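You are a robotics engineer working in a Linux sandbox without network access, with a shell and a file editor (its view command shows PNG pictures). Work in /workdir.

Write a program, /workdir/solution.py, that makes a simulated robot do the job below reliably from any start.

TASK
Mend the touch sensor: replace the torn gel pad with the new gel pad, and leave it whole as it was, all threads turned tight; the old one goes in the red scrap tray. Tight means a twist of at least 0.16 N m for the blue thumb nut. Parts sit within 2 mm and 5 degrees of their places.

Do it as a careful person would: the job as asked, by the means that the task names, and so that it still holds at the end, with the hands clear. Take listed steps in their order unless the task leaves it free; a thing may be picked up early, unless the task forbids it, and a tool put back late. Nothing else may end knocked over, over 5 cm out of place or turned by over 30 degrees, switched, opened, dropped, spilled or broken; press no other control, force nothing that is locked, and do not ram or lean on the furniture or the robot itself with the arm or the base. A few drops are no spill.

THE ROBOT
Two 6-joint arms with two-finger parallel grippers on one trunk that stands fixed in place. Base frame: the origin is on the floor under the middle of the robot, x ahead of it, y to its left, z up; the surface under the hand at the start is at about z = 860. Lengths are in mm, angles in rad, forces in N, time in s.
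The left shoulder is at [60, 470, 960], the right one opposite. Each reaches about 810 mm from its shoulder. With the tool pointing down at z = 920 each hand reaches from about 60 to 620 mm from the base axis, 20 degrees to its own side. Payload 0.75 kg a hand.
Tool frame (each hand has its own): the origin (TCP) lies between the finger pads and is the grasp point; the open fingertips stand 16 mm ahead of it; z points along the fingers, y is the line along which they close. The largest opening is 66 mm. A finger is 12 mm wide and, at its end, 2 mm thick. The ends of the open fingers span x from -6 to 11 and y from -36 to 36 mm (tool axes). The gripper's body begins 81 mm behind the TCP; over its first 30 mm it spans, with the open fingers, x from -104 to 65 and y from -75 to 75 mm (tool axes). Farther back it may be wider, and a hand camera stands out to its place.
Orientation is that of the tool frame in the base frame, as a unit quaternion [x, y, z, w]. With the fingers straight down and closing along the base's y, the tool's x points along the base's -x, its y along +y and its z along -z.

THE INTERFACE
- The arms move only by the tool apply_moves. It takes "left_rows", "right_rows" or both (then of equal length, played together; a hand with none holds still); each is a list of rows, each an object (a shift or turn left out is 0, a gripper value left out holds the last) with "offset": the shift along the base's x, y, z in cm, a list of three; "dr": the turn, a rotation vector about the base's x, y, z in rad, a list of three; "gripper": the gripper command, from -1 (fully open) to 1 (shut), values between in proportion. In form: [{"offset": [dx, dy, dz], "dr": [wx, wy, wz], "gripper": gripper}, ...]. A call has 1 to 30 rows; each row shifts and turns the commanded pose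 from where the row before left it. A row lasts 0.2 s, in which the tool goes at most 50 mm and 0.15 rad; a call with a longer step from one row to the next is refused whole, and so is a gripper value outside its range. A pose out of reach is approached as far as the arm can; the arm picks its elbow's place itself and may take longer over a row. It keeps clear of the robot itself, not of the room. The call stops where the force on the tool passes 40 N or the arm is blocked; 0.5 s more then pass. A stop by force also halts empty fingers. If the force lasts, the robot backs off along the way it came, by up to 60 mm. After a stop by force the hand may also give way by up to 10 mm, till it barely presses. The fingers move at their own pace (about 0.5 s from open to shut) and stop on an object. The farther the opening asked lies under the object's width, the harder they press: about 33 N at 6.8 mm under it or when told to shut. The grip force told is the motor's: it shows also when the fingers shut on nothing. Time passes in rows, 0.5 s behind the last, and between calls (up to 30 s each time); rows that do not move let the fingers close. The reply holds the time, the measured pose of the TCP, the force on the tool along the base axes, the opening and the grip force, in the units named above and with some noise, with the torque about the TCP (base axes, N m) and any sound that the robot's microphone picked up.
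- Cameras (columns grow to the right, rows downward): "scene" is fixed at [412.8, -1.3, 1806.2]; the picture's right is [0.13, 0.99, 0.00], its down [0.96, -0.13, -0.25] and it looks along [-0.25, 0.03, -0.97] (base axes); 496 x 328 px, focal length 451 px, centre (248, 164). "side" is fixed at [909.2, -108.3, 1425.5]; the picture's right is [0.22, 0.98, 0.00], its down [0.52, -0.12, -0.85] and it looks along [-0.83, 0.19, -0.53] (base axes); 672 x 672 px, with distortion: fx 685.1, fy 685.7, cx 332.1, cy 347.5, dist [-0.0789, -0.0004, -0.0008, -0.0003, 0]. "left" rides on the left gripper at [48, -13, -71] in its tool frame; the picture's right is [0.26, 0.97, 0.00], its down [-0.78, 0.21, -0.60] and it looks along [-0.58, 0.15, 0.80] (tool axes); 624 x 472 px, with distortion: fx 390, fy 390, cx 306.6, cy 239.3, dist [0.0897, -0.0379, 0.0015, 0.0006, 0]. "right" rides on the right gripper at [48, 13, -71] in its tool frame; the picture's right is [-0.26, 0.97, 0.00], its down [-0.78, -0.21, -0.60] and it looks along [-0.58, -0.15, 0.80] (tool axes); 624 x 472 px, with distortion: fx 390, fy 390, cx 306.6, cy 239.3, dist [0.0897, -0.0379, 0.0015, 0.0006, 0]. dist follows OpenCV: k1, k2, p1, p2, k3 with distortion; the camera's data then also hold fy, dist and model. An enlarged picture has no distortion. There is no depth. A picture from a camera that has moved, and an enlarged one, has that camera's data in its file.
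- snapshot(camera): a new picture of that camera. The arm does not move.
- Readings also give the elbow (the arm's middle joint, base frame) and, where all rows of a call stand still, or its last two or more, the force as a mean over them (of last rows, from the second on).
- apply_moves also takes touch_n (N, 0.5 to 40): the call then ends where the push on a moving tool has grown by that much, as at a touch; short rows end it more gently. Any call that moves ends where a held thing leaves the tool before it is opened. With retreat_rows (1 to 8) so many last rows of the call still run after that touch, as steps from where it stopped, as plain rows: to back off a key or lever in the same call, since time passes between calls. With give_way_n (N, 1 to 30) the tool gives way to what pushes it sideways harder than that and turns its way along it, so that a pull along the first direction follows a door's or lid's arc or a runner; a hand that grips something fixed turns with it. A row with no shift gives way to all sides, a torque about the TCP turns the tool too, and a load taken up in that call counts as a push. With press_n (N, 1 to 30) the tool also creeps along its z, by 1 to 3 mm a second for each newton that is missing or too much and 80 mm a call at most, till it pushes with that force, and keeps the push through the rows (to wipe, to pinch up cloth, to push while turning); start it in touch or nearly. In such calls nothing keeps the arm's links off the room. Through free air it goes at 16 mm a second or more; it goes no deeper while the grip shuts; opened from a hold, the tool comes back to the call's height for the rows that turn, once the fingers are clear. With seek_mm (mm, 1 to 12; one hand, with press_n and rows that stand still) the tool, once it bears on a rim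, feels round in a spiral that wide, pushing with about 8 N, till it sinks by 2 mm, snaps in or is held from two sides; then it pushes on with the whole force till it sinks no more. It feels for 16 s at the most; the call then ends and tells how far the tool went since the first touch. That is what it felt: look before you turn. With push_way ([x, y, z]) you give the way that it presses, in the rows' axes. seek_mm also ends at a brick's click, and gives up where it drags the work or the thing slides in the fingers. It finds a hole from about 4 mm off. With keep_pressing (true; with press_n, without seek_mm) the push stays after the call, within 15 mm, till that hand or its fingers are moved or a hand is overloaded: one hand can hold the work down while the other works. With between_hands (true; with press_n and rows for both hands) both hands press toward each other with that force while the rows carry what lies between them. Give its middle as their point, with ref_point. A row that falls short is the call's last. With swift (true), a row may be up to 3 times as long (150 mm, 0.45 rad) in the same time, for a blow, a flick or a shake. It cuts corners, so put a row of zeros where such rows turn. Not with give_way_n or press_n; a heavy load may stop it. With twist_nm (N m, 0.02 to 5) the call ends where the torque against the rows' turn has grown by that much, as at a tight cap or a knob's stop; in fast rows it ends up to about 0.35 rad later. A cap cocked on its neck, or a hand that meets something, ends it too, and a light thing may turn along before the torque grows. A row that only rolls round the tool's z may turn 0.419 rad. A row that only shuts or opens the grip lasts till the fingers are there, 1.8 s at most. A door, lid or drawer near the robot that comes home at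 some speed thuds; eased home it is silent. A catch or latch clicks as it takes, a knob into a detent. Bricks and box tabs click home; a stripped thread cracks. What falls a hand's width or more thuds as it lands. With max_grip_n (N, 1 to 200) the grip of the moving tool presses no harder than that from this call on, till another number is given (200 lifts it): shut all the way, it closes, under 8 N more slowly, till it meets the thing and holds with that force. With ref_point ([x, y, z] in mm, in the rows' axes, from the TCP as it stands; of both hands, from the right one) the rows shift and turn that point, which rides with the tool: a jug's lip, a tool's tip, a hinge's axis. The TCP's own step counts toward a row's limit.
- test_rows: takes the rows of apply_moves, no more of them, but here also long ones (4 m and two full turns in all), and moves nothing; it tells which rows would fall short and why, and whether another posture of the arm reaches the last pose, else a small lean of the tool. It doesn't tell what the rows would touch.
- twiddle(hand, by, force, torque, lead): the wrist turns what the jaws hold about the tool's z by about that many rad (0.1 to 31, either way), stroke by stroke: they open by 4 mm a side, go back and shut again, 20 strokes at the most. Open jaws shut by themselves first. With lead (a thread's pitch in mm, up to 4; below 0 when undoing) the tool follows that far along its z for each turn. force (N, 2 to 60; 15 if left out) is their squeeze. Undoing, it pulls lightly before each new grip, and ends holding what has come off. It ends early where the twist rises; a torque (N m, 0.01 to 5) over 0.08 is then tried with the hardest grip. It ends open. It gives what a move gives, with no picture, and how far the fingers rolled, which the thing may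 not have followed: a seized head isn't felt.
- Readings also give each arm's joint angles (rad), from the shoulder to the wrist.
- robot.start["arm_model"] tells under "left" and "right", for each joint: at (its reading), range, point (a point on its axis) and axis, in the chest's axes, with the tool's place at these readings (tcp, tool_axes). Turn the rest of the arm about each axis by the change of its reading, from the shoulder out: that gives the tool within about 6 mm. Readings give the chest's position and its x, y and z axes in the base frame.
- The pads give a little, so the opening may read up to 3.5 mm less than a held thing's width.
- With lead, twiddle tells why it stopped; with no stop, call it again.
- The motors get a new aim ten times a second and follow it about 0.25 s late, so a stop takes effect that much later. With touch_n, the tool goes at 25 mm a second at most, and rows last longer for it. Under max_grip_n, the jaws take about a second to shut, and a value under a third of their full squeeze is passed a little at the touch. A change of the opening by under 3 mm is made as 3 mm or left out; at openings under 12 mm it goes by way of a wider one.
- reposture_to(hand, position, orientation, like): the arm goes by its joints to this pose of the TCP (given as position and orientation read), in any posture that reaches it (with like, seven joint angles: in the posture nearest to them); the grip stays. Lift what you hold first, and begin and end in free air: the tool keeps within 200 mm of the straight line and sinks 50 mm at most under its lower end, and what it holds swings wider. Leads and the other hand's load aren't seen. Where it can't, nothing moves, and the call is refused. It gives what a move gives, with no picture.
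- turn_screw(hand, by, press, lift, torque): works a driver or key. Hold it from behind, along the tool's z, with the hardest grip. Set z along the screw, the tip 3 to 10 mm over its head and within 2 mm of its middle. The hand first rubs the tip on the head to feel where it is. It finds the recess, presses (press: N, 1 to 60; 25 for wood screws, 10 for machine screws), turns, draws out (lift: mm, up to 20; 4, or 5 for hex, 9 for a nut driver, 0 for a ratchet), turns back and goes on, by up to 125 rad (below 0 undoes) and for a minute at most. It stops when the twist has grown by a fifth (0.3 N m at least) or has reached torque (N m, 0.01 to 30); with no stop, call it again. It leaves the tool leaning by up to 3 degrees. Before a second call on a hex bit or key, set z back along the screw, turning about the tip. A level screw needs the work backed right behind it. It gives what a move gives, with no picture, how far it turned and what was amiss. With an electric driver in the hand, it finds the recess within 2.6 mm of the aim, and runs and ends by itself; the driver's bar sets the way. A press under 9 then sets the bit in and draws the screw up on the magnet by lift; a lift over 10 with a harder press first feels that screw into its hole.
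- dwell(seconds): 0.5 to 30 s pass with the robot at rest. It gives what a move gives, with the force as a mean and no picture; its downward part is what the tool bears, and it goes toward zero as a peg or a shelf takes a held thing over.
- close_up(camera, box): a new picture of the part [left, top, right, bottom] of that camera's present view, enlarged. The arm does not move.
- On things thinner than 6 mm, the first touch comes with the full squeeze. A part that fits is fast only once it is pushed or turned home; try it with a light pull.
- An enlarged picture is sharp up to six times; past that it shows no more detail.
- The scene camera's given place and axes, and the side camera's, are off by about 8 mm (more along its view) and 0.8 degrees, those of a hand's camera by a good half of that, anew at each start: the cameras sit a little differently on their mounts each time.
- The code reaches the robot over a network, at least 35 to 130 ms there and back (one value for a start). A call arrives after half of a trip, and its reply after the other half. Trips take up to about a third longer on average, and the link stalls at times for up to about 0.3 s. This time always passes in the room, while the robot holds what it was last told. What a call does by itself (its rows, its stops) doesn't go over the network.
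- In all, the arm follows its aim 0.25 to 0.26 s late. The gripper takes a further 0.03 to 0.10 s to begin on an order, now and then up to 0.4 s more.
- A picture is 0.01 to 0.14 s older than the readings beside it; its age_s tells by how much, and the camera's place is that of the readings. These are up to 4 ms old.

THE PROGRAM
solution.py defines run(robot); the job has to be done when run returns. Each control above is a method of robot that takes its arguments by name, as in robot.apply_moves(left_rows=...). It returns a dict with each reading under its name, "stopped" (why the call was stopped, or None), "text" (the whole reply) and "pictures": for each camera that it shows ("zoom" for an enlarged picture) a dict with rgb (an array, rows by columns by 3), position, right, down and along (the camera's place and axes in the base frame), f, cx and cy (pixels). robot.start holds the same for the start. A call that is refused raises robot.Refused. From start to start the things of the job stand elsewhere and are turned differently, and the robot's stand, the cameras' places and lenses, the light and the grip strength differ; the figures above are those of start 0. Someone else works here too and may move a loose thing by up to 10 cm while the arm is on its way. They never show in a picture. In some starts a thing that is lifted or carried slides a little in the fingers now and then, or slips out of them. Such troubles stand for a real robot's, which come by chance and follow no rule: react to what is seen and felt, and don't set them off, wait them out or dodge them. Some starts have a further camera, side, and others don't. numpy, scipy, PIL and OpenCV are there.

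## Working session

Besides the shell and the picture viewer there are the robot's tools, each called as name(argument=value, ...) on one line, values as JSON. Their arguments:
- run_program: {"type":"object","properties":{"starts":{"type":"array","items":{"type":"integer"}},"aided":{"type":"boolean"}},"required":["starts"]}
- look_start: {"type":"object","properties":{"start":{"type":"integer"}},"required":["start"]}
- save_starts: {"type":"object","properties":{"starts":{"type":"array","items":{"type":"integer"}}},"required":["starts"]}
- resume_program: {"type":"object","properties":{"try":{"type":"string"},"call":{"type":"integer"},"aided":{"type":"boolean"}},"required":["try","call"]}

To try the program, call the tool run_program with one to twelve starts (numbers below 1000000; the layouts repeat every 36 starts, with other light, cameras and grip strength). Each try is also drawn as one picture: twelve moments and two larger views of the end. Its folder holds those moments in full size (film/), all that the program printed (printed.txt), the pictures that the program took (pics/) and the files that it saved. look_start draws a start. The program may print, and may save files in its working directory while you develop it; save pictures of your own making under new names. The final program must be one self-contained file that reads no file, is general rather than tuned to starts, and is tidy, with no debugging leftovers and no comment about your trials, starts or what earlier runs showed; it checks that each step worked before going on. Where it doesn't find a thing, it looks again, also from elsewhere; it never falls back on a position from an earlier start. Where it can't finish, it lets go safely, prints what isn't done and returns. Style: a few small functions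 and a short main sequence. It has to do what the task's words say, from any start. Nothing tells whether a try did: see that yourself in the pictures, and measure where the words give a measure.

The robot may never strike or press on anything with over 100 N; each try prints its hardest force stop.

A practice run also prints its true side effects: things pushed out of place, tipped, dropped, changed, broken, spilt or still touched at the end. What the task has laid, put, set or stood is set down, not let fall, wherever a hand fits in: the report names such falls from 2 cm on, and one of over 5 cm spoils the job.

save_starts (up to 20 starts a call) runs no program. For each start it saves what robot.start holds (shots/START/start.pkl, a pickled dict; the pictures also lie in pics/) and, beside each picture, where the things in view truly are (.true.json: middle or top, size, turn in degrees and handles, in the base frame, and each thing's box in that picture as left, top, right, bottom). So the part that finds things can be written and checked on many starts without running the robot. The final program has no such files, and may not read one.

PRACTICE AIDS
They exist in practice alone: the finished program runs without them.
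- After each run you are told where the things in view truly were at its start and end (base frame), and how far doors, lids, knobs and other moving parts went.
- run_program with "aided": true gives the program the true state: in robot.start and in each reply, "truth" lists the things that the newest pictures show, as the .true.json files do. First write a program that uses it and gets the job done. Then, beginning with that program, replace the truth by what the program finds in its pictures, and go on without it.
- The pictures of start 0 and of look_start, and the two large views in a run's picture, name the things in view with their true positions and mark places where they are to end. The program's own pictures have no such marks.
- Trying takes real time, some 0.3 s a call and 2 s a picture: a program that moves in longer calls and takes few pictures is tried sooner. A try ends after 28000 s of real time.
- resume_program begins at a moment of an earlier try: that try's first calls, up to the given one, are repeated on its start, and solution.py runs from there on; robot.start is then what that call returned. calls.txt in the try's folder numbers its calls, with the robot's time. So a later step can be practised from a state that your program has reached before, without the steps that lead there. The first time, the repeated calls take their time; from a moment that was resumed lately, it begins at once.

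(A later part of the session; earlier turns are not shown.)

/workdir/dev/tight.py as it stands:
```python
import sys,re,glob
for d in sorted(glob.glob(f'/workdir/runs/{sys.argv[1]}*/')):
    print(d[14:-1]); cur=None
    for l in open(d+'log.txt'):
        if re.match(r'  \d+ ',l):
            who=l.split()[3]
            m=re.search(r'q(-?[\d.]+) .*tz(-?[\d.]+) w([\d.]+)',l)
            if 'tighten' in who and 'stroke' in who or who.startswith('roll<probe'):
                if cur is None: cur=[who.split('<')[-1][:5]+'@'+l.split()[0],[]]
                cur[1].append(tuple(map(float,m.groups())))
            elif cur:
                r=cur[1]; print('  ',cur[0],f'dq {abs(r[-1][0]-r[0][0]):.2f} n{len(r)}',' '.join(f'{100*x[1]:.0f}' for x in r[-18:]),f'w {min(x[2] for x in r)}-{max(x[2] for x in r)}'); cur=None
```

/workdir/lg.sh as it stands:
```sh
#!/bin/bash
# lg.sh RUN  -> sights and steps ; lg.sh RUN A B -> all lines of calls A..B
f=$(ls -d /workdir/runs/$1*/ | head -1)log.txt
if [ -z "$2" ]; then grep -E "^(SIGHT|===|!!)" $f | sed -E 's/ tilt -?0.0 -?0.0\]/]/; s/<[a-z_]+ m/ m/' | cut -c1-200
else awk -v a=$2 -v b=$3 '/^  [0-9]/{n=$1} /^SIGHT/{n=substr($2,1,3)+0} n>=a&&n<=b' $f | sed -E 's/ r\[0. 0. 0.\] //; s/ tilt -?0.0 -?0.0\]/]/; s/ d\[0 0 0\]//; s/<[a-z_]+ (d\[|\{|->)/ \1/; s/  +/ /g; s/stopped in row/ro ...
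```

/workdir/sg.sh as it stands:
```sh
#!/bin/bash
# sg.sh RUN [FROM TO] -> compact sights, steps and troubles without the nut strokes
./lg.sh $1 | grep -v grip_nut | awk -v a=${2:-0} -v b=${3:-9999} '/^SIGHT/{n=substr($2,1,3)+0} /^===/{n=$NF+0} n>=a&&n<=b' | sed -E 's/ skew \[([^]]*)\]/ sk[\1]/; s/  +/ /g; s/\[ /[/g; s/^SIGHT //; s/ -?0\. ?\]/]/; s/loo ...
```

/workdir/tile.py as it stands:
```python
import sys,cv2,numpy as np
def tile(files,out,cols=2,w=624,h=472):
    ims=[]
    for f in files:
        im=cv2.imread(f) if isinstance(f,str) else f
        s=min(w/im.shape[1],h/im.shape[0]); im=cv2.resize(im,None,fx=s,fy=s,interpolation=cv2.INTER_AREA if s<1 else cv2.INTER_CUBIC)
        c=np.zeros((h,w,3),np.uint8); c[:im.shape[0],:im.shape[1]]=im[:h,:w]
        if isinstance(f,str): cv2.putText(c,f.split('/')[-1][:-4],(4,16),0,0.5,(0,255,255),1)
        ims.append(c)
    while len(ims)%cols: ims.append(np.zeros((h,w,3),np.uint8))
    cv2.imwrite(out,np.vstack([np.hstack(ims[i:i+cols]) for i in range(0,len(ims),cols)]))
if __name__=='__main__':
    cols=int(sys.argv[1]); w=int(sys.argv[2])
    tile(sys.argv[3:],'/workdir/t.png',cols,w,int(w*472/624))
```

run_program(starts=[180,182,183,184,185,186,187,188,192,199,200,201])

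```text
start 180: the program ran to its end; ended at 995 s after 779 calls; force stops 0; side effects: none; picture: runs/037_start180/film.png
truly, at the start (base frame, mm): sensor body middle [323.0, 59.0, 900.0], turned -112.0 degrees; gel pad middle [405.0, 241.0, 873.0], turned -85.0 degrees; bezel middle [323.0, 59.0, 930.0], turned -112.0 degrees; blue thumb nut middle [338.0, 99.0, 940.0], turned -112.0 degrees; blue thumb nut middle [307.0, 19.0, 940.0], turned -112.0 degrees; torn gel pad middle [323.0, 59.0, 923.0], turned -112.0 degrees; red scrap tray top [298.0, -195.0, 864.0], turned -63.0 degrees; scrap tray middle [298.0, -195.0, 873.0], turned -63.0 degrees; ink pad middle [540.0, 240.0, 866.0], turned -94.0 degrees; kitchen scale tare button middle [507.0, -142.0, 879.0], slid to -0.0 (shut 0.0, open 2.0); rubber stamp middle [540.0, 100.0, 899.0], turned -82.0 degrees; stapler arm middle [551.0, 430.0, 901.0], turned to -0.0 degrees (shut 0.0, open 9.0); stapler middle [550.0, 430.0, 876.0], turned -15.0 degrees; kitchen scale middle [595.0, -90.0, 869.0], turned -92.0 degrees; mug middle [700.0, 280.0, 907.0], turned 110.0 degrees; pen pot middle [695.0, 110.0, 909.0], turned -90.0 degrees
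truly, at the end (base frame, mm): sensor body middle [317.0, 70.0, 900.0], turned -116.0 degrees; gel pad middle [317.0, 70.0, 923.0], turned -116.0 degrees; bezel middle [317.0, 70.0, 930.0], turned -116.0 degrees; blue thumb nut middle [335.0, 108.0, 940.0], turned 73.0 degrees; blue thumb nut middle [298.0, 31.0, 940.0], turned 167.0 degrees; torn gel pad middle [288.0, -195.0, 877.0], turned -121.0 degrees; red scrap tray top [298.0, -195.0, 864.0], turned -63.0 degrees; spray head middle [493.0, -686.0, 988.0], turned -90.0 degrees; stapler arm middle [551.0, 430.0, 901.0], turned to -0.0 degrees (shut 0.0, open 9.0); spray bottle middle [493.0, -700.0, 959.0], turned -90.0 degrees; scrap tray middle [298.0, -195.0, 873.0], turned -63.0 degrees; stapler middle [550.0, 430.0, 876.0], turned -15.0 degrees; ink pad middle [540.0, 240.0, 866.0], turned -94.0 degrees
truly, parts that move: kitchen scale tare button slides from 0 (shut) to 2 (open) mm: -0 at the start, -0 to -0 on the way, -0 at the end; stapler arm turns from 0 (shut) to 9 (open) degrees: -0 at the start, -0 to -0 on the way, -0 at the end
Trouble: the new pad does not go in
The sensor is mended.

start 182: the program ran to its end; ended at 1039 s after 800 calls; force stops 0; side effects: none; picture: runs/037_start182/film.png
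truly, at the start (base frame, mm): sensor body middle [439.0, 77.0, 900.0], turned -123.0 degrees; gel pad middle [367.0, 224.0, 873.0], turned 34.0 degrees; bezel middle [439.0, 77.0, 930.0], turned -123.0 degrees; blue thumb nut middle [462.0, 113.0, 940.0], turned -123.0 degrees; blue thumb nut middle [415.0, 41.0, 940.0], turned -123.0 degrees; torn gel pad middle [439.0, 77.0, 923.0], turned -123.0 degrees; red scrap tray top [342.0, -103.0, 864.0], turned -96.0 degrees; scrap tray middle [342.0, -103.0, 873.0], turned -96.0 degrees; kitchen scale tare button middle [557.0, -42.0, 879.0], slid to -0.0 (shut 0.0, open 2.0); rubber stamp middle [590.0, 200.0, 899.0], turned -82.0 degrees; ink pad middle [590.0, 340.0, 866.0], turned -94.0 degrees; kitchen scale middle [645.0, 10.0, 869.0], turned -92.0 degrees
truly, at the end (base frame, mm): sensor body middle [426.0, 93.0, 900.0], turned -122.0 degrees; gel pad middle [426.0, 93.0, 923.0], turned 57.0 degrees; bezel middle [426.0, 93.0, 930.0], turned 57.0 degrees; blue thumb nut middle [449.0, 130.0, 940.0], turned 128.0 degrees; blue thumb nut middle [403.0, 57.0, 940.0], turned 92.0 degrees; torn gel pad middle [336.0, -94.0, 877.0], turned -59.0 degrees; red scrap tray top [342.0, -103.0, 864.0], turned -96.0 degrees; spray trigger middle [543.0, -562.0, 1060.0], turned to -0.0 degrees (shut 0.0, open 17.0); spray head middle [543.0, -586.0, 988.0], turned -90.0 degrees; spray bottle middle [543.0, -600.0, 959.0], turned -90.0 degrees; stapler arm middle [601.0, 530.0, 901.0], turned to -0.0 degrees (shut 0.0, open 9.0); ink pad middle [590.0, 340.0, 866.0], turned -94.0 degrees; stapler middle [600.0, 530.0, 876.0], turned -15.0 degrees
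truly, parts that move: kitchen scale tare button slides from 0 (shut) to 2 (open) mm: -0 at the start, -0 to -0 on the way, -0 at the end; stapler arm turns from 0 (shut) to 9 (open) degrees: -0 at the start, -0 to -0 on the way, -0 at the end; spray trigger turns from 0 (shut) to 17 (open) degrees: -0 at the start, -0 to -0 on the way, -0 at the end
Trouble: the left hand stopped in row 3 (left hand): the held thing left the tool; the commanded pose is now the measured one
The sensor is mended.

start 183: the program ran to its end; ended at 1086 s after 833 calls; force stops 0; side effects: none; picture: runs/037_start183/film.png
truly, at the start (base frame, mm): sensor body middle [449.0, 93.0, 900.0], turned -117.0 degrees; gel pad middle [414.0, 250.0, 873.0], turned 38.0 degrees; bezel middle [449.0, 93.0, 930.0], turned -117.0 degrees; blue thumb nut middle [468.0, 131.0, 940.0], turned -117.0 degrees; blue thumb nut middle [430.0, 54.0, 940.0], turned -117.0 degrees; torn gel pad middle [449.0, 93.0, 923.0], turned -117.0 degrees; red scrap tray top [346.0, -80.0, 864.0], turned -111.0 degrees; scrap tray middle [346.0, -80.0, 873.0], turned -111.0 degrees; rubber stamp middle [590.0, 200.0, 899.0], turned -82.0 degrees; ink pad middle [590.0, 340.0, 866.0], turned -94.0 degrees; kitchen scale tare button middle [557.0, -42.0, 879.0], slid to -0.0 (shut 0.0, open 2.0); stapler arm middle [601.0, 530.0, 901.0], turned to -0.0 degrees (shut 0.0, open 9.0); stapler middle [600.0, 530.0, 876.0], turned -15.0 degrees; pen pot middle [745.0, 210.0, 909.0], turned -90.0 degrees; mug middle [750.0, 380.0, 907.0], turned 110.0 degrees; kitchen scale middle [645.0, 10.0, 869.0], turned -92.0 degrees
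truly, at the end (base frame, mm): sensor body middle [422.0, 109.0, 900.0], turned -124.0 degrees; gel pad middle [422.0, 109.0, 923.0], turned 55.0 degrees; bezel middle [422.0, 109.0, 930.0], turned -125.0 degrees; blue thumb nut middle [446.0, 144.0, 940.0], turned 122.0 degrees; blue thumb nut middle [398.0, 73.0, 940.0], turned 141.0 degrees; torn gel pad middle [342.0, -80.0, 877.0], turned -58.0 degrees; red scrap tray top [346.0, -80.0, 864.0], turned -111.0 degrees; spray trigger middle [543.0, -562.0, 1060.0], turned to -0.0 degrees (shut 0.0, open 17.0); spray head middle [543.0, -586.0, 988.0], turned -90.0 degrees; spray bottle middle [543.0, -600.0, 959.0], turned -90.0 degrees; ink pad middle [590.0, 340.0, 866.0], turned -94.0 degrees
truly, parts that move: kitchen scale tare button slides from 0 (shut) to 2 (open) mm: -0 at the start, -0 to -0 on the way, -0 at the end; stapler arm turns from 0 (shut) to 9 (open) degrees: -0 at the start, -0 to -0 on the way, -0 at the end; spray trigger turns from 0 (shut) to 17 (open) degrees: -0 at the start, -0 to -0 on the way, -0 at the end
Trouble: the nut is not where it was
Trouble: the nut does not sit in its place
The sensor is mended.

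start 184: the program ran to its end; ended at 1202 s after 865 calls; force stops 2, the hardest at 47 N; side effects: none; picture: runs/037_start184/film.png
truly, at the start (base frame, mm): sensor body middle [406.0, 113.0, 900.0], turned -88.0 degrees; gel pad middle [281.0, 81.0, 873.0], turned -156.0 degrees; bezel middle [406.0, 113.0, 930.0], turned -88.0 degrees; blue thumb nut middle [404.0, 156.0, 940.0], turned -88.0 degrees; blue thumb nut middle [408.0, 70.0, 940.0], turned -88.0 degrees; torn gel pad middle [406.0, 113.0, 923.0], turned -88.0 degrees; red scrap tray top [344.0, -126.0, 864.0], turned -87.0 degrees; scrap tray middle [344.0, -126.0, 873.0], turned -87.0 degrees; rubber stamp middle [540.0, 100.0, 899.0], turned -82.0 degrees; kitchen scale tare button middle [507.0, -142.0, 879.0], slid to -0.0 (shut 0.0, open 2.0); ink pad middle [540.0, 240.0, 866.0], turned -94.0 degrees; kitchen scale middle [595.0, -90.0, 869.0], turned -92.0 degrees; stapler arm middle [551.0, 430.0, 901.0], turned to -0.0 degrees (shut 0.0, open 9.0); stapler middle [550.0, 430.0, 876.0], turned -15.0 degrees; pen pot middle [695.0, 110.0, 909.0], turned -90.0 degrees
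truly, at the end (base frame, mm): sensor body middle [373.0, 104.0, 900.0], turned -57.0 degrees; gel pad middle [373.0, 104.0, 923.0], turned 124.0 degrees; bezel middle [373.0, 105.0, 930.0], turned -57.0 degrees; blue thumb nut middle [350.0, 140.0, 940.0], turned -27.0 degrees; blue thumb nut middle [397.0, 68.0, 940.0], turned -8.0 degrees; torn gel pad middle [336.0, -121.0, 877.0], turned -129.0 degrees; red scrap tray top [343.0, -127.0, 864.0], turned -86.0 degrees; spray trigger middle [493.0, -662.0, 1060.0], turned to -0.0 degrees (shut 0.0, open 17.0); stapler arm middle [551.0, 430.0, 901.0], turned to -0.0 degrees (shut 0.0, open 9.0); spray bottle middle [493.0, -700.0, 959.0], turned -90.0 degrees; stapler middle [550.0, 430.0, 876.0], turned -15.0 degrees; ink pad middle [540.0, 240.0, 866.0], turned -94.0 degrees; scrap tray middle [343.0, -127.0, 873.0], turned -86.0 degrees
truly, parts that move: kitchen scale tare button slides from 0 (shut) to 2 (open) mm: -0 at the start, -0 to -0 on the way, -0 at the end; stapler arm turns from 0 (shut) to 9 (open) degrees: -0 at the start, -0 to -0 on the way, -0 at the end; top drawer cabinet drawer slides from 0 (shut) to 395 (open) mm: 0 at the start, 0 to 0 on the way, 0 at the end; spray trigger turns from 0 (shut) to 17 (open) degrees: -0 at the start, -0 to -0 on the way, -0 at the end
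Trouble: the left hand stopped in row 12 (left hand): the held thing left the tool; the commanded pose is now the measured one
Trouble: the sensor is not where it was
Trouble: the left hand stopped in row 4 (left hand): the force on the tool passed its limit at 47 N (the readings are from after the stop); the commanded pose is now the measured one
Trouble: the new pad is not where it was
Trouble: the left hand stopped in row 1 (left hand): the force on the tool passed its limit at 40 N (the readings are from after the stop); the commanded pose is now the measured one
Trouble: the left hand stopped in row 1 (left hand): the held thing left the tool; the commanded pose is now the measured one
The sensor is mended.

start 185: the program ran to its end; ended at 1013 s after 794 calls; force stops 0; side effects: none; picture: runs/037_start185/film.png
truly, at the start (base frame, mm): sensor body middle [415.0, 199.0, 900.0], turned -156.0 degrees; gel pad middle [514.0, 328.0, 873.0], turned 86.0 degrees; bezel middle [415.0, 199.0, 930.0], turned -156.0 degrees; blue thumb nut middle [454.0, 216.0, 940.0], turned -156.0 degrees; blue thumb nut middle [375.0, 182.0, 940.0], turned -156.0 degrees; torn gel pad middle [415.0, 199.0, 923.0], turned -156.0 degrees; red scrap tray top [504.0, -31.0, 864.0], turned -74.0 degrees; spray trigger middle [593.0, -612.0, 1060.0], turned to -0.0 degrees (shut 0.0, open 17.0); spray head middle [593.0, -636.0, 988.0], turned -90.0 degrees; spray bottle middle [593.0, -650.0, 959.0], turned -90.0 degrees; ink pad middle [640.0, 290.0, 866.0], turned -94.0 degrees; rubber stamp middle [640.0, 150.0, 899.0], turned -82.0 degrees
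truly, at the end (base frame, mm): sensor body middle [414.0, 204.0, 900.0], turned -160.0 degrees; gel pad middle [414.0, 203.0, 923.0], turned 20.0 degrees; bezel middle [413.0, 203.0, 930.0], turned -160.0 degrees; blue thumb nut middle [454.0, 219.0, 940.0], turned -99.0 degrees; blue thumb nut middle [373.0, 189.0, 940.0], turned 79.0 degrees; torn gel pad middle [507.0, -30.0, 877.0], turned -130.0 degrees; red scrap tray top [504.0, -31.0, 864.0], turned -74.0 degrees; spray trigger middle [593.0, -612.0, 1060.0], turned to -0.0 degrees (shut 0.0, open 17.0); spray head middle [593.0, -636.0, 988.0], turned -90.0 degrees; spray bottle middle [593.0, -650.0, 959.0], turned -90.0 degrees
truly, parts that move: spray trigger turns from 0 (shut) to 17 (open) degrees: -0 at the start, -0 to -0 on the way, -0 at the end; stapler arm turns from 0 (shut) to 9 (open) degrees: -0 at the start, -0 to -0 on the way, -0 at the end; kitchen scale tare button slides from 0 (shut) to 2 (open) mm: -0 at the start, -0 to -0 on the way, -0 at the end; print key slides from 0 (shut) to 2 (open) mm: -0 at the start, -0 to -0 on the way, -0 at the end; label printer switch turns from -10 (shut) to 10 (open) degrees: -10 at the start, -10 to -10 on the way, -10 at the end
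Trouble: the bezel is not where it was
The sensor is mended.

start 186: the program ran to its end; ended at 1114 s after 832 calls; force stops 0; side effects: none; picture: runs/037_start186/film.png
truly, at the start (base frame, mm): sensor body middle [390.0, -42.0, 900.0], turned -67.0 degrees; gel pad middle [431.0, 174.0, 873.0], turned -23.0 degrees; bezel middle [390.0, -42.0, 930.0], turned -67.0 degrees; blue thumb nut middle [373.0, -2.0, 940.0], turned -67.0 degrees; blue thumb nut middle [406.0, -82.0, 940.0], turned -67.0 degrees; torn gel pad middle [390.0, -42.0, 923.0], turned -67.0 degrees; red scrap tray top [449.0, -205.0, 864.0], turned -67.0 degrees; scrap tray middle [449.0, -205.0, 873.0], turned -67.0 degrees; rubber stamp middle [590.0, 50.0, 899.0], turned -82.0 degrees; kitchen scale tare button middle [557.0, -192.0, 879.0], slid to -0.0 (shut 0.0, open 2.0); ink pad middle [590.0, 190.0, 866.0], turned -94.0 degrees
truly, at the end (base frame, mm): sensor body middle [374.0, -59.0, 900.0], turned -77.0 degrees; gel pad middle [374.0, -59.0, 923.0], turned -77.0 degrees; bezel middle [375.0, -59.0, 930.0], turned -77.0 degrees; blue thumb nut middle [364.0, -17.0, 940.0], turned 1.0 degrees; blue thumb nut middle [383.0, -100.0, 940.0], turned -161.0 degrees; torn gel pad middle [449.0, -205.0, 877.0], turned -144.0 degrees; red scrap tray top [449.0, -205.0, 864.0], turned -67.0 degrees; scrap tray middle [449.0, -205.0, 873.0], turned -67.0 degrees; spray bottle middle [543.0, -750.0, 959.0], turned -90.0 degrees
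truly, parts that move: kitchen scale tare button slides from 0 (shut) to 2 (open) mm: -0 at the start, -0 to -0 on the way, -0 at the end; stapler arm turns from 0 (shut) to 9 (open) degrees: -0 at the start, -0 to -0 on the way, -0 at the end; top drawer cabinet drawer slides from 0 (shut) to 395 (open) mm: 0 at the start, 0 to 0 on the way, 0 at the end
Trouble: the nut has slid in the fingers
The sensor is mended.

start 187: the program ran to its end; ended at 1086 s after 817 calls; force stops 0; side effects: none; picture: runs/037_start187/film.png
truly, at the start (base frame, mm): sensor body middle [389.0, 27.0, 900.0], turned -67.0 degrees; gel pad middle [412.0, 151.0, 873.0], turned 51.0 degrees; bezel middle [389.0, 27.0, 930.0], turned -67.0 degrees; blue thumb nut middle [372.0, 67.0, 940.0], turned -67.0 degrees; blue thumb nut middle [406.0, -12.0, 940.0], turned -67.0 degrees; torn gel pad middle [389.0, 27.0, 923.0], turned -67.0 degrees; red scrap tray top [294.0, -190.0, 864.0], turned -92.0 degrees; scrap tray middle [294.0, -190.0, 873.0], turned -92.0 degrees; rubber stamp middle [540.0, 100.0, 899.0], turned -82.0 degrees; ink pad middle [540.0, 240.0, 866.0], turned -94.0 degrees; kitchen scale tare button middle [507.0, -142.0, 879.0], slid to -0.0 (shut 0.0, open 2.0); stapler arm middle [551.0, 430.0, 901.0], turned to -0.0 degrees (shut 0.0, open 9.0); kitchen scale middle [595.0, -90.0, 869.0], turned -92.0 degrees; stapler middle [550.0, 430.0, 876.0], turned -15.0 degrees; pen pot middle [695.0, 110.0, 909.0], turned -90.0 degrees
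truly, at the end (base frame, mm): sensor body middle [365.0, 37.0, 900.0], turned -65.0 degrees; gel pad middle [365.0, 37.0, 923.0], turned 115.0 degrees; bezel middle [365.0, 37.0, 930.0], turned -65.0 degrees; blue thumb nut middle [347.0, 76.0, 940.0], turned -29.0 degrees; blue thumb nut middle [383.0, -2.0, 940.0], turned -66.0 degrees; torn gel pad middle [286.0, -188.0, 877.0], turned -131.0 degrees; red scrap tray top [294.0, -190.0, 864.0], turned -92.0 degrees; spray trigger middle [493.0, -662.0, 1060.0], turned to -0.0 degrees (shut 0.0, open 17.0); spray head middle [493.0, -686.0, 988.0], turned -90.0 degrees; stapler arm middle [551.0, 430.0, 901.0], turned to -0.0 degrees (shut 0.0, open 9.0); spray bottle middle [493.0, -700.0, 959.0], turned -90.0 degrees; scrap tray middle [294.0, -190.0, 873.0], turned -92.0 degrees; stapler middle [550.0, 430.0, 876.0], turned -15.0 degrees
truly, parts that move: kitchen scale tare button slides from 0 (shut) to 2 (open) mm: -0 at the start, -0 to -0 on the way, -0 at the end; stapler arm turns from 0 (shut) to 9 (open) degrees: -0 at the start, -0 to -0 on the way, -0 at the end; spray trigger turns from 0 (shut) to 17 (open) degrees: -0 at the start, -0 to -0 on the way, -0 at the end
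The sensor is mended.

start 188: the program ran to its end; ended at 1108 s after 812 calls; force stops 0; side effects: none; picture: runs/037_start188/film.png
truly, at the start (base frame, mm): sensor body middle [394.0, -60.0, 900.0], turned -60.0 degrees; gel pad middle [413.0, 140.0, 873.0], turned 1.0 degrees; bezel middle [394.0, -60.0, 930.0], turned -60.0 degrees; blue thumb nut middle [373.0, -22.0, 940.0], turned -60.0 degrees; blue thumb nut middle [416.0, -97.0, 940.0], turned -60.0 degrees; torn gel pad middle [394.0, -60.0, 923.0], turned -60.0 degrees; red scrap tray top [373.0, -229.0, 864.0], turned 13.0 degrees; scrap tray middle [373.0, -229.0, 873.0], turned 13.0 degrees; kitchen scale tare button middle [557.0, -292.0, 879.0], slid to -0.0 (shut 0.0, open 2.0); rubber stamp middle [590.0, -50.0, 899.0], turned -82.0 degrees; ink pad middle [590.0, 90.0, 866.0], turned -94.0 degrees; kitchen scale middle [645.0, -240.0, 869.0], turned -92.0 degrees; stapler arm middle [601.0, 280.0, 901.0], turned to -0.0 degrees (shut 0.0, open 9.0); stapler middle [600.0, 280.0, 876.0], turned -15.0 degrees
truly, at the end (base frame, mm): sensor body middle [347.0, -45.0, 900.0], turned -12.0 degrees; gel pad middle [347.0, -45.0, 923.0], turned 168.0 degrees; bezel middle [347.0, -44.0, 930.0], turned -13.0 degrees; blue thumb nut middle [305.0, -36.0, 940.0], turned -70.0 degrees; blue thumb nut middle [389.0, -54.0, 940.0], turned -124.0 degrees; torn gel pad middle [375.0, -246.0, 877.0], turned -147.0 degrees; red scrap tray top [377.0, -249.0, 864.0], turned 10.0 degrees; scrap tray middle [377.0, -249.0, 873.0], turned 10.0 degrees; kitchen scale tare button middle [557.0, -292.0, 879.0], slid to -0.0 (shut 0.0, open 2.0)
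truly, parts that move: kitchen scale tare button slides from 0 (shut) to 2 (open) mm: -0 at the start, -0 to -0 on the way, -0 at the end; stapler arm turns from 0 (shut) to 9 (open) degrees: -0 at the start, -0 to -0 on the way, -0 at the end
Trouble: the right hand stopped in row 1 (right hand): the held thing left the tool; the commanded pose is now the measured one
Trouble: the right hand stopped in row 3 (right hand): the held thing left the tool; the commanded pose is now the measured one
Trouble: the sensor is not where it was
Trouble: the right hand stopped in row 7 (right hand): the held thing left the tool; the commanded pose is now the measured one
The sensor is mended.

start 192: the program ran to its end; ended at 995 s after 790 calls; force stops 0; side effects: none; picture: runs/037_start192/film.png
truly, at the start (base frame, mm): sensor body middle [447.0, 162.0, 900.0], turned -98.0 degrees; gel pad middle [393.0, 307.0, 873.0], turned 132.0 degrees; bezel middle [447.0, 162.0, 930.0], turned -98.0 degrees; blue thumb nut middle [454.0, 205.0, 940.0], turned -98.0 degrees; blue thumb nut middle [441.0, 120.0, 940.0], turned -98.0 degrees; torn gel pad middle [447.0, 162.0, 923.0], turned -98.0 degrees; red scrap tray top [492.0, 14.0, 864.0], turned -95.0 degrees; scrap tray middle [492.0, 14.0, 873.0], turned -95.0 degrees; kitchen scale tare button middle [607.0, -42.0, 879.0], slid to -0.0 (shut 0.0, open 2.0); rubber stamp middle [640.0, 200.0, 899.0], turned -82.0 degrees; ink pad middle [640.0, 340.0, 866.0], turned -94.0 degrees
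truly, at the end (base frame, mm): sensor body middle [429.0, 171.0, 900.0], turned -100.0 degrees; gel pad middle [429.0, 170.0, 923.0], turned 80.0 degrees; bezel middle [430.0, 170.0, 930.0], turned -100.0 degrees; blue thumb nut middle [436.0, 213.0, 940.0], turned 75.0 degrees; blue thumb nut middle [422.0, 128.0, 940.0], turned 177.0 degrees; torn gel pad middle [492.0, 22.0, 877.0], turned 39.0 degrees; red scrap tray top [492.0, 14.0, 864.0], turned -95.0 degrees; spray trigger middle [593.0, -562.0, 1060.0], turned to -0.0 degrees (shut 0.0, open 17.0); spray head middle [593.0, -586.0, 988.0], turned -90.0 degrees; spray bottle middle [593.0, -600.0, 959.0], turned -90.0 degrees
truly, parts that move: kitchen scale tare button slides from 0 (shut) to 2 (open) mm: -0 at the start, -0 to -0 on the way, -0 at the end; stapler arm turns from 0 (shut) to 9 (open) degrees: -0 at the start, -0 to -0 on the way, -0 at the end; top drawer cabinet drawer slides from 0 (shut) to 395 (open) mm: 0 at the start, 0 to 0 on the way, 0 at the end; spray trigger turns from 0 (shut) to 17 (open) degrees: -0 at the start, -0 to -0 on the way, -0 at the end
Trouble: the left hand stopped in row 3 (left hand): the held thing left the tool; the commanded pose is now the measured one
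Trouble: the left hand stopped in row 1 (left hand): the held thing left the tool; the commanded pose is now the measured one
The sensor is mended.

start 199: the program ran to its end; ended at 1007 s after 766 calls; force stops 0; side effects: none; picture: runs/037_start199/film.png
truly, at the start (base frame, mm): sensor body middle [444.0, 167.0, 900.0], turned -127.0 degrees; gel pad middle [437.0, 386.0, 873.0], turned 81.0 degrees; bezel middle [444.0, 167.0, 930.0], turned -127.0 degrees; blue thumb nut middle [470.0, 201.0, 940.0], turned -127.0 degrees; blue thumb nut middle [419.0, 132.0, 940.0], turned -127.0 degrees; torn gel pad middle [444.0, 167.0, 923.0], turned -127.0 degrees; red scrap tray top [454.0, -57.0, 864.0], turned -115.0 degrees; spray head middle [543.0, -536.0, 988.0], turned -90.0 degrees; spray trigger middle [543.0, -512.0, 1060.0], turned to -0.0 degrees (shut 0.0, open 17.0); rubber stamp middle [590.0, 250.0, 899.0], turned -82.0 degrees; spray bottle middle [543.0, -550.0, 959.0], turned -90.0 degrees; ink pad middle [590.0, 390.0, 866.0], turned -94.0 degrees; kitchen scale tare button middle [557.0, 8.0, 879.0], slid to -0.0 (shut 0.0, open 2.0); scrap tray middle [454.0, -57.0, 873.0], turned -115.0 degrees; kitchen scale middle [645.0, 60.0, 869.0], turned -92.0 degrees; stapler arm middle [601.0, 580.0, 901.0], turned to -0.0 degrees (shut 0.0, open 9.0)
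truly, at the end (base frame, mm): sensor body middle [429.0, 174.0, 900.0], turned -134.0 degrees; gel pad middle [429.0, 174.0, 923.0], turned 45.0 degrees; bezel middle [429.0, 173.0, 930.0], turned -135.0 degrees; blue thumb nut middle [459.0, 205.0, 940.0], turned 171.0 degrees; blue thumb nut middle [399.0, 143.0, 940.0], turned -154.0 degrees; torn gel pad middle [448.0, -52.0, 877.0], turned -135.0 degrees; red scrap tray top [454.0, -57.0, 864.0], turned -115.0 degrees; spray trigger middle [543.0, -512.0, 1060.0], turned to -0.0 degrees (shut 0.0, open 17.0); spray head middle [543.0, -536.0, 988.0], turned -90.0 degrees; spray bottle middle [543.0, -550.0, 959.0], turned -90.0 degrees; stapler arm middle [601.0, 580.0, 901.0], turned to -0.0 degrees (shut 0.0, open 9.0); ink pad middle [590.0, 390.0, 866.0], turned -94.0 degrees
truly, parts that move: spray trigger turns from 0 (shut) to 17 (open) degrees: -0 at the start, -0 to -0 on the way, -0 at the end; kitchen scale tare button slides from 0 (shut) to 2 (open) mm: -0 at the start, -0 to -0 on the way, -0 at the end; stapler arm turns from 0 (shut) to 9 (open) degrees: -0 at the start, -0 to -0 on the way, -0 at the end
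The sensor is mended.

start 200: the program ran to its end; ended at 1128 s after 841 calls; force stops 0; side effects: none; picture: runs/037_start200/film.png
truly, at the start (base frame, mm): sensor body middle [464.0, 72.0, 900.0], turned -83.0 degrees; gel pad middle [451.0, 188.0, 873.0], turned -122.0 degrees; bezel middle [464.0, 72.0, 930.0], turned -83.0 degrees; blue thumb nut middle [459.0, 115.0, 940.0], turned -83.0 degrees; blue thumb nut middle [470.0, 30.0, 940.0], turned -83.0 degrees; torn gel pad middle [464.0, 72.0, 923.0], turned -83.0 degrees; red scrap tray top [436.0, -105.0, 864.0], turned -70.0 degrees; scrap tray middle [436.0, -105.0, 873.0], turned -70.0 degrees; ink pad middle [640.0, 240.0, 866.0], turned -94.0 degrees; rubber stamp middle [640.0, 100.0, 899.0], turned -82.0 degrees; kitchen scale tare button middle [607.0, -142.0, 879.0], slid to -0.0 (shut 0.0, open 2.0); stapler arm middle [651.0, 430.0, 901.0], turned to -0.0 degrees (shut 0.0, open 9.0); stapler middle [650.0, 430.0, 876.0], turned -15.0 degrees
truly, at the end (base frame, mm): sensor body middle [436.0, 72.0, 900.0], turned -72.0 degrees; gel pad middle [435.0, 71.0, 923.0], turned 108.0 degrees; bezel middle [435.0, 71.0, 930.0], turned -72.0 degrees; blue thumb nut middle [422.0, 113.0, 940.0], turned -101.0 degrees; blue thumb nut middle [449.0, 31.0, 940.0], turned -109.0 degrees; torn gel pad middle [432.0, -105.0, 877.0], turned 43.0 degrees; red scrap tray top [436.0, -105.0, 864.0], turned -70.0 degrees; spray trigger middle [593.0, -662.0, 1060.0], turned to -0.0 degrees (shut 0.0, open 17.0); spray head middle [593.0, -686.0, 988.0], turned -90.0 degrees
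truly, parts that move: kitchen scale tare button slides from 0 (shut) to 2 (open) mm: -0 at the start, -0 to -0 on the way, -0 at the end; stapler arm turns from 0 (shut) to 9 (open) degrees: -0 at the start, -0 to -0 on the way, -0 at the end; spray trigger turns from 0 (shut) to 17 (open) degrees: -0 at the start, -0 to -0 on the way, -0 at the end
Trouble: the nut is not where it was
The sensor is mended.

start 201: the program ran to its end; ended at 1056 s after 824 calls; force stops 0; side effects: none; picture: runs/037_start201/film.png
truly, at the start (base frame, mm): sensor body middle [441.0, 47.0, 900.0], turned -67.0 degrees; gel pad middle [436.0, 179.0, 873.0], turned 114.0 degrees; bezel middle [441.0, 47.0, 930.0], turned -67.0 degrees; blue thumb nut middle [425.0, 86.0, 940.0], turned -67.0 degrees; blue thumb nut middle [458.0, 7.0, 940.0], turned -67.0 degrees; torn gel pad middle [441.0, 47.0, 923.0], turned -67.0 degrees; red scrap tray top [431.0, -148.0, 864.0], turned -119.0 degrees; scrap tray middle [431.0, -148.0, 873.0], turned -119.0 degrees; rubber stamp middle [640.0, 150.0, 899.0], turned -82.0 degrees; ink pad middle [640.0, 290.0, 866.0], turned -94.0 degrees; kitchen scale tare button middle [607.0, -92.0, 879.0], slid to -0.0 (shut 0.0, open 2.0); stapler arm middle [651.0, 480.0, 901.0], turned to -0.0 degrees (shut 0.0, open 9.0)
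truly, at the end (base frame, mm): sensor body middle [419.0, 78.0, 900.0], turned -62.0 degrees; gel pad middle [419.0, 78.0, 923.0], turned 117.0 degrees; bezel middle [419.0, 77.0, 930.0], turned -63.0 degrees; blue thumb nut middle [399.0, 116.0, 940.0], turned -40.0 degrees; blue thumb nut middle [439.0, 40.0, 940.0], turned -47.0 degrees; torn gel pad middle [438.0, -150.0, 877.0], turned 38.0 degrees; red scrap tray top [431.0, -148.0, 864.0], turned -119.0 degrees; spray head middle [593.0, -636.0, 988.0], turned -90.0 degrees; spray bottle middle [593.0, -650.0, 959.0], turned -90.0 degrees; scrap tray middle [431.0, -148.0, 873.0], turned -119.0 degrees
truly, parts that move: kitchen scale tare button slides from 0 (shut) to 2 (open) mm: -0 at the start, -0 to -0 on the way, -0 at the end; stapler arm turns from 0 (shut) to 9 (open) degrees: -0 at the start, -0 to -0 on the way, -0 at the end
The sensor is mended.
```

```bash
cd /workdir && python3 dev/tight.py 037 | cut -c1-150; ./sg.sh 037_start184 | awk '/STEP 5/{f=1} /STEP 6/{f=0} f' | cut -c1-150 | head -50
```

```text
037_start180
   tight@713 dq 0.64 n10 12 13 15 16 12 16 17 16 17 22 w 19.8-19.9
   tight@734 dq 0.65 n10 6 17 16 13 17 19 20 20 18 22 w 19.8-19.8
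   tight@754 dq 0.00 n1 36 w 19.8-19.8
   tight@769 dq 0.22 n4 24 23 28 33 w 19.8-19.8
037_start182
   tight@702 dq 1.66 n18 8 6 7 7 8 10 12 12 14 13 12 18 18 17 20 20 20 25 w 21.1-21.1
   tight@731 dq 0.62 n10 12 16 17 13 15 14 17 16 19 25 w 19.5-19.9
   tight@751 dq 0.00 n1 36 w 19.9-19.9
   tight@765 dq 0.30 n6 24 28 31 31 30 34 w 19.9-19.9
037_start183
   tight@695 dq 2.40 n14 3 4 3 5 4 1 -1 0 7 5 3 2 2 4 w 19.8-20.8
   tight@718 dq 2.51 n16 4 5 2 9 5 4 4 6 3 -2 2 9 7 7 8 11 w 19.8-21.1
   tight@745 dq 1.18 n14 9 14 10 10 17 13 18 15 12 6 12 16 21 22 w 19.8-21.4
   tight@771 dq 0.22 n5 19 20 18 19 23 w 21.1-21.1
   tight@786 dq 0.00 n1 34 w 20.8-20.8
   tight@802 dq 0.35 n7 26 28 27 29 26 31 37 w 19.8-19.8
037_start184
   tight@797 dq 1.30 n16 10 8 14 10 -3 11 15 17 15 18 18 20 16 20 21 24 w 19.6-21.1
   tight@824 dq 0.26 n5 19 14 19 21 25 w 20.6-20.6
   tight@839 dq 0.00 n1 37 w 20.1-20.1
   tight@854 dq 0.32 n5 16 27 27 28 33 w 19.6-19.8
037_start185
   tight@718 dq 1.21 n14 7 9 9 9 12 12 13 11 19 20 16 18 15 22 w 21.2-21.3
   tight@743 dq 0.75 n10 14 14 -5 14 13 17 18 17 16 22 w 19.7-21.1
   tight@764 dq 0.25 n4 17 28 28 32 w 19.6-19.8
   tight@781 dq 0.39 n7 25 23 29 28 30 29 34 w 19.7-19.8
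037_start186
   tight@741 dq 1.10 n13 9 6 12 12 13 11 17 12 14 18 14 19 24 w 19.8-19.9
   tight@764 dq 0.44 n6 13 13 14 9 19 22 w 19.8-19.8
   tight@781 dq 0.54 n6 26 18 3 22 30 32 w 19.8-21.2
   tight@800 dq 0.29 n6 27 28 29 31 29 32 w 20.3-20.3
037_start187
   tight@722 dq 1.80 n19 5 5 7 11 11 6 12 11 18 11 17 20 16 18 21 18 21 24 w 20.6-20.9
   tight@753 dq 0.11 n3 17 17 23 w 19.7-19.7
   tight@769 dq 0.17 n2 10 32 w 19.7-19.7
   tight@786 dq 0.38 n5 -4 26 26 23 32 w 19.7-20.0
037_start188
   tight@756 dq 0.00 n1 27 w 21.1-21.1
   tight@769 dq 0.24 n5 17 18 19 21 23 w 19.7-19.7
   tight@783 dq 0.00 n1 37 w 20.2-20.2
   tight@799 dq 0.67 n8 16 9 25 25 26 27 30 36 w 19.8-21.1
037_start192
   tight@651 dq 2.49 n15 1 3 5 5 7 5 3 4 4 1 8 5 2 2 4 w 19.9-19.9
   tight@676 dq 2.51 n17 4 5 3 0 2 3 5 3 9 7 5 9 7 11 17 9 -1 w 19.9-21.1
   tight@704 dq 0.30 n6 15 16 16 17 21 23 w 21.1-21.1
   tight@720 dq 2.40 n26 13 10 13 11 16 15 13 14 18 17 12 17 16 14 16 14 13 20 w 19.9-19.9
   tight@757 dq 0.00 n1 35 w 19.9-19.9
   tight@772 dq 1.09 n13 11 19 20 21 23 23 24 26 25 28 31 29 33 w 19.9-19.9
037_start199
   tight@697 dq 0.96 n13 9 15 15 15 19 14 -1 15 21 21 20 19 25 w 19.7-21.2
   tight@720 dq 0.11 n3 18 21 25 w 20.1-20.1
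   tight@735 dq 0.35 n5 11 26 27 31 35 w 19.7-20.7
   tight@754 dq 0.38 n6 19 27 24 29 30 33 w 19.7-19.7
037_start200
   tight@750 dq 1.54 n15 8 10 9 9 10 8 12 15 12 11 13 2 16 17 22 w 19.7-21.2
   tight@776 dq 0.52 n8 16 10 14 15 14 18 17 24 w 19.7-19.7
   tight@794 dq 0.10 n2 22 32 w 19.7-19.7
   tight@811 dq 0.13 n3 25 28 34 w 19.9-19.9
037_start201
   tight@738 dq 1.11 n13 4 8 10 13 8 16 14 14 18 18 19 18 22 w 19.8-19.8
   tight@763 dq 0.37 n6 7 17 18 21 21 26 w 19.8-20.5
   tight@779 dq 0.18 n4 27 30 25 36 w 21.1-21.1
   tight@797 dq 0.05 n2 30 32 w 21.1-21.1
=== STEP 5 fit the new pad (call 394)
399_new_pad look<rr m [1.0] [289.7 89.1 -0.7 yaw 30.0] moved [3.2 -0.4 -0.7] sk[-0.7 -2.2]
404_new_pad rr<take m [0.07] [289.7 89.1 -0.7 yaw 30.0] moved [0. 0.] sk[-0.7 -2.2 0. ]
!! Trouble: the new pad is not where it was
414_new_pad look<rr m [0.32, 0.96, 0.53, 0.48, 0.45, 0.58, 0.96, 0.95, 0.47, 0.4, 0.47, 0.57, 0.97, 0.51, 0.44, 0.31, 0.3, 0.26, 0.81, 0.96] [334.5 43
!! cpu 26.3 before move<travel<look
416_new_pad look<rr m [0.92, 0.92, 0.57, 0.5, 0.61, 0.5, 0.91, 0.92, 0.55, 0.43, 0.56, 0.5, 0.77, 0.88, 0.47, 0.76, 0.59, 0.59, 0.91, 0.97, 0.46] [330
!! cpu 26.3 before jaws<rr<take
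421_new_pad rr<take m [0.98] [325.9 35.6 0.2 yaw 28.7] moved [-4.4 -2.5 0.1] sk[-0.7 -2.2]
423_new_pad rr<take m [0.99] [325.6 36.0 -0.2 yaw 28.7] moved [-0.3 0.5 -0.4] sk[-0.7 -2.2]
434_sensor look<offer m [0.72, 0.96] [382.7 110.6 -0.5 yaw 127.2] moved [0.5 2.3 0.2] sk[-0.8 -2.2] grip [-0.7 0.1 25.8] tilt [-0.9 -0.1]
438_sensor offer<fit m [0.82, 0.93] [382.2 107.4 -0.8 yaw 126.9] moved [-0.5 -3.2 -0.3] sk[-0.6 -2.3] grip [-0.7 0.1 25.9] tilt [-1.1 -0.1]
443_sensor offer<fit m [0.75, 0.95] [382.3 108.0 -0.8 yaw 126.8] moved [0.1 0.6 0.1] sk[-0.6 -2.3] grip [-0.6 0. 25.8] tilt [-1.2 -0.2]
453_sensor check_seat<check_seat m [0.81] [382.6 107.9 -0.4 yaw 126.9] moved [0.3 -0.1 0.4] sk[-0.7 -2.3]
453_seat new pad m 0.68 0.86 off [-0.4 -0.8 0.1] tilt [2. 1.3]
```

```bash
cd /workdir && grep -nE "^(===|!! T)" runs/037_start184/log.txt | cut -c1-120; grep -nE -B9 "passed its limit at 4. N \(the readings are from after the stop\); the commanded pose is now the measured one$" runs/037_start184/log.txt | sed -E 's/ r\[0. 0. 0.\]//; s/stopped in row/row/; s/  +/ /g; s/ moved .*skew[^]]*\]//' | cut -c1-190
```

```text
1:=== STEP 0 find the things (call 0)
13:=== STEP 1 undo the first nut (call 15)
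55:!! Trouble: the left hand stopped in row 12 (left hand): the held thing left the tool; the commanded pose is now the 
110:!! Trouble: the sensor is not where it was
128:!! Trouble: the left hand stopped in row 4 (left hand): the force on the tool passed its limit at 47 N (the readings
183:=== STEP 2 undo the second nut (call 186)
293:=== STEP 3 take the bezel off (call 296)
326:=== STEP 4 put the torn pad in the tray (call 328)
393:=== STEP 5 fit the new pad (call 394)
404:!! Trouble: the new pad is not where it was
455:=== STEP 6 put the bezel on (call 453)
504:=== STEP 7 screw the nuts on tight (call 500)
539:!! Trouble: the left hand stopped in row 1 (left hand): the force on the tool passed its limit at 40 N (the readings
561:!! Trouble: the left hand stopped in row 1 (left hand): the held thing left the tool; the commanded pose is now the 
870:=== STEP 8 put the sensor back (call 862)
871:!! The sensor is mended.
872:=== END (call 862)
118- 122 t174 l roll<travel<look_over d[0. 0. 0.] r[ -1.4 3.2 -75.6] -> p[375.9 86.7 138.7] z[-2.2 2.9] q1.40 f[ 1.3 -1.7 -0.9] tz0.03 w65.8 g0.1 
119- 123 t177 l move<travel<look_over d[-0.4 3.3 -3.7] r[ 0.7 -3.2 75.2] -> p[375.9 90.3 135.9] z[-0.8 3.3] q2.71 f[ 2.8 -4.5 -0.6] tz0.00 w65.8 g0.0 
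120-SIGHT 124_sensor look_over<reach_round<slide_sensor m [0.92] [397.7 102.6 0.3 yaw 120.0 tilt 0.0 0.0]
121- 125 t179 l jaws<reach_round<slide_sensor d[0 0 0] -> p[375.9 90.4 136.2] z[-0.8 3.3] q2.71 f[ 4.1 -3.5 0. ] tz-0.02 w65.8 g0.0 
122- 126 t181 l roll<travel<reach_round d[0. 0. 0.] r[ -1.8 5.5 -167.9] -> p[374. 91.9 145. ] z[-2.4 2.4] q-0.21 f[-4.4 5.9 -2.2] tz-0.01 w65.8 g0.1 
123- 127 t184 l move<travel<reach_round d[ 23.7 10.7 -20. ] r[ 0.6 -2.3 78. ] -> p[397.8 101.7 126.6] z[-1.3 1. ] q1.08 f[-4. 3.6 -2.1] tz-0.02 w65.8 g0.1 
124- 128 t185 l move<travel<reach_round d[ -0.1 0.9 -19.3] -> p[397.8 101.4 108. ] z[-1.3 1.1] q1.08 f[ 1.3 -2.3 2.7] tz-0.01 w65.8 g0.1 
125-SIGHT 129_sensor reach_round<slide_sensor<pull_near m [0.7] [397.7 102.1 -0.2 yaw 120.8 tilt 0.0 0.0]
126- 130 t188 l glide<reach_round<slide_sensor d[ -0.1 0.5 -40.1] -> p[397.3 102. 87.4] z[-0.2 -0. ] q1.07 f[-1.5 0.6 23.9] tz-0.06 w65.0 g0.2 
127: 131 t189 l glide<reach_round<slide_sensor d[ 0.3 0.1 -29.8] -> p[396.8 101.7 87.8] z[ 0.5 -0.6] q1.07 f[-2.1 1.9 1.2] tz-0.07 w65.5 g0.0 stops so far: 1, the hardest at 47 N | row 4 (le
128:!! Trouble: the left hand row 4 (left hand): the force on the tool passed its limit at 47 N (the readings are from after the stop); the commanded pose is now the measured one
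--
529-SIGHT 525_sensor offer<start_nut<screw_on m [0.96, 0.79] [379.9 102.8 -0.8 yaw 127.1 tilt 0.0 0.0] grip [-0.2 0.2 19.8] tilt [-1.1 -0.2]
530- 526 t741 l offer<start_nut<screw_on d[0. 0. 0.] r[0. 0. 0.2] -> p[408.6 76.5 113.7] z[-1. 4.4] q1.50 f[-6.4 6.7 -3.2] tz0.00 w19.6 g33.2 stops so far: 1, the hardest at 47 N
531- 527 t742 l glide<offer<start_nut d[-1.9 -6.4 -8.4] -> p[408.2 71.9 106.5] z[-1.2 4.6] q1.51 f[-4. 5.7 -0.4] tz0.00 w19.6 g33.0 stops so far: 1, the hardest at 47 N
532- 528 t743 l glide<offer<start_nut d[-1.7 -3.2 -4.8] -> p[406.1 68.1 103.9] z[-1.2 4.4] q1.52 f[-4.1 4.7 -1.5] tz0.00 w19.6 g33.3 stops so far: 1, the hardest at 47 N
533- 529 t744 l glide<offer<start_nut d[-0.2 -0.5 -4. ] -> p[407.4 66.6 101.6] z[-0.8 4.1] q1.52 f[ 0.8 -1. 2.7] tz-0.04 w19.6 g33.2 stops so far: 1, the hardest at 47 N
534- 530 t745 l glide<offer<start_nut d[-1.1 0.5 -1.4] -> p[405.8 67. 95.4] z[-1.1 4.6] q1.52 f[ 3.2 -2.8 2.2] tz-0.03 w19.6 g32.4 stops so far: 1, the hardest at 47 N
535-SIGHT 531_sensor offer<start_nut<screw_on m [0.96, 0.81] [378.3 103.1 -0.7 yaw 127.1 tilt 0.0 0.0] grip [-0.1 0.2 19.7] tilt [-1.2 -0.2]
536- 532 t747 l offer<start_nut<screw_on d[0. 0. 0.] r[0. 0. 0.1] -> p[405.5 66.9 94.9] z[-1.1 4.6] q1.52 f[ 2.6 -3.6 1.9] tz-0.01 w19.6 g32.7 stops so far: 1, the hardest at 47 N
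537- 533 t748 l glide<offer<start_nut d[-0.9 0.5 -4.2] -> p[404.8 67.3 86.7] z[-1.3 4.9] q1.52 f[ 4.8 -5.6 1.5] tz-0.02 w19.6 g32.8 stops so far: 1, the hardest at 47 N
538: 534 t749 l glide<offer<start_nut d[-0.4 0.3 0. ] -> p[403.9 69. 83.2] z[-1.8 5.2] q1.52 f[-3.2 4. -2.5] tz-0.03 w19.9 g32.9 stops so far: 2, the hardest at 47 N | row 1 (left hand): the
539:!! Trouble: the left hand row 1 (left hand): the force on the tool passed its limit at 40 N (the readings are from after the stop); the commanded pose is now the measured one
```

```bash
cd /workdir && ./sg.sh 037_start184 15 150 | cut -c1-170 | head -24; sed -n '50,58p;104,112p' runs/037_start184/log.txt | sed -E 's/ r\[0. 0. 0.\]//; s/stopped in row/row/; s/  +/ /g; s/ moved .*skew[^]]*\]//' | cut -c1-190; python3 tile.py 3 520 runs/037_start184/{112,124,129}_sensor.jpg
```

```text
=== STEP 1 undo the first nut (call 15)
018_sensor look<pull_near m [0.97] [409.1 121.4 -0.6 yaw 98.3] moved [-0.1 0.6 0.7] sk[-0.5 -2.3]
!! Trouble: the left hand stopped in row 12 (left hand): the held thing left the tool; the commanded pose is now the measured one
064_sensor look<pull_near m [0.78] [399.0 107.2 -0.3 yaw 114.2] moved [3.3 -3.3 0.1] sk[-0.1 -2.2]
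!! Trouble: the sensor is not where it was
120_sensor look<pull_near m [0.91] [397.1 102.5 0.4 yaw 120.0] moved [-0.5 2.4 2.1] sk[-0.7 -1.9]
124_sensor look<rr m [0.92] [397.7 102.6 0.3 yaw 120.0] moved [0.6 0.1 -0.1] sk[-0.6 -1.6]
129_sensor rr<slide_sensor m [0.7] [397.7 102.1 -0.2 yaw 120.8] moved [-0. -0.5 -0.5] sk[-0.4 -2.3]
!! Trouble: the left hand stopped in row 4 (left hand): the force on the tool passed its limit at 47 N (the readings are from after the stop); the commanded pose is now t
136_sensor look<pull_near m [0.76, 0.76, 0.16] [397.7 104.2 -0.4 yaw 120.9] moved [0. 2.1 -0.2] sk[-0.2 -2.5]
!! cpu 2.7 before jaws<rr<slide_sensor
139_sensor look<rr m [0.74, 0.75, 0.18] [397.4 104.5 -0.8 yaw 120.8] moved [-0.3 0.3 -0.4] sk[-0.3 -2.5]
!! cpu 2.6 before jaws<rr<slide_sensor
144_sensor rr<slide_sensor m [0.78] [399.6 104.3 -0.6 yaw 120.4] moved [2.2 -0.2 0.2] sk[0. -1.7]
SIGHT 052_sensor grip_nut<undo<attempt m [0.92] [395.7 110.5 -0.4 yaw 107.1 tilt 0.0 0.0]
 53 t80 l glide<grip_nut<undo d[ -0.8 0.3 -18.4] -> p[411.4 70.9 90.5] z[-2.3 3.5] q-2.52 f[ 4.9 -6. 1.5] tz-0.04 w35.2 g0.1 
 54 t81 l glide<grip_nut<undo d[-0.9 0.3 -4.7] -> p[410.4 71.5 81.8] z[-2.6 3.7] q-2.52 f[ 6.1 -6.1 1.8] tz0.04 w35.2 g0.1 
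 55 t82 l jaws<shut_on<grip_nut d[0 0 0] {'max_grip_n': 200} -> p[409.6 70.2 81.1] z[-2.5 3.6] q-2.52 f[ 5.4 -5.8 -0.3] tz-0.01 w20.4 g33.1 
 56 t86 l roll<stroke<undo d[0. 0. 0.] r[ 5.4 -9.9 288.3] -> p[396.2 61.3 82.5] z[-2.7 3. ] q1.84 f[ 1.2 -1.2 -0.1] tz0.01 w0.0 g24.3 row 12 (left hand): the held thing left the tool; the co
!! Trouble: the left hand row 12 (left hand): the held thing left the tool; the commanded pose is now the measured one
 58 t88 l jaws<open_up<recover d[0 0 0] {'max_grip_n': 200} -> p[394.1 59.7 82.3] z[-2.7 3. ] q1.84 f[-1.2 0.2 1.8] tz-0.01 w13.0 g0.0 
 59 t89 l open_up<recover<attempt d[ 1.2 -0.6 35. ] -> p[396.8 59.8 120. ] z[-2.3 2.7] q1.84 f[-5.6 7.4 -3.1] tz-0.05 w13.0 g0.1 
 60 t90 l jaws<open_up<recover d[0 0 0] -> p[397.3 59.7 120.4] z[-2.3 2.7] q1.84 f[-1.9 3.3 -0.6] tz-0.04 w66.0 g0.2 
 107 t152 l roll<stroke<undo d[0. 0. 0.] r[ 2.9 -6.9 196.2] -> p[415.3 59.2 83.7] z[-0.9 2.6] q2.51 f[-0.7 -2.4 -0.7] tz-0.02 w19.8 g32.8 
 108 t153 l jaws<grip_nut<undo d[0 0 0] -> p[417.9 64.2 85.7] z[-1.1 3.2] q2.52 f[ 0.5 -0.1 -1.1] tz0.01 w34.8 g0.2 
 109 t154 l back_off<grip_nut<undo d[ 0. 0. 28.1] -> p[417.4 64.3 122.2] z[-0.6 2.6] q2.52 f[-6. 6.9 -2.4] tz-0.01 w34.8 g0.1 
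 110 t158 l roll<grip_nut<undo d[0. 0. 0.] r[ -4.2 10.1 -288.4] -> p[418.1 64.9 104.7] z[-2.4 5.7] q-2.52 f[ 1.4 -0.9 -2.1] tz0.01 w34.8 g0.2 
 111 t160 l move<grip_nut<undo d[ 1.3 -2. 0. ] r[ 1.8 -3.3 92.6] -> p[418.3 64.4 121.6] z[-2.7 4. ] q-1.22 f[-0.3 1.7 0.9] tz0.03 w34.8 g0.1 
SIGHT 112_sensor grip_nut<undo<attempt m [0.43] [397.6 100.0 -1.7 yaw 120.4 tilt 0.0 0.0]
!! Trouble: the sensor is not where it was
 114 t163 l jaws<open_up<recover d[0 0 0] {'max_grip_n': 200} -> p[418.6 64.4 122.2] z[-2.5 4. ] q-1.22 f[-0.4 0.9 0.1] tz-0.02 w47.9 g0.1 
 115 t164 l open_up<recover<attempt d[ 0.9 -1. 35. ] -> p[417.6 65.1 124.5] z[-2.5 4. ] q-1.22 f[-0.4 1. 0.4] tz-0.05 w47.9 g0.1 
```

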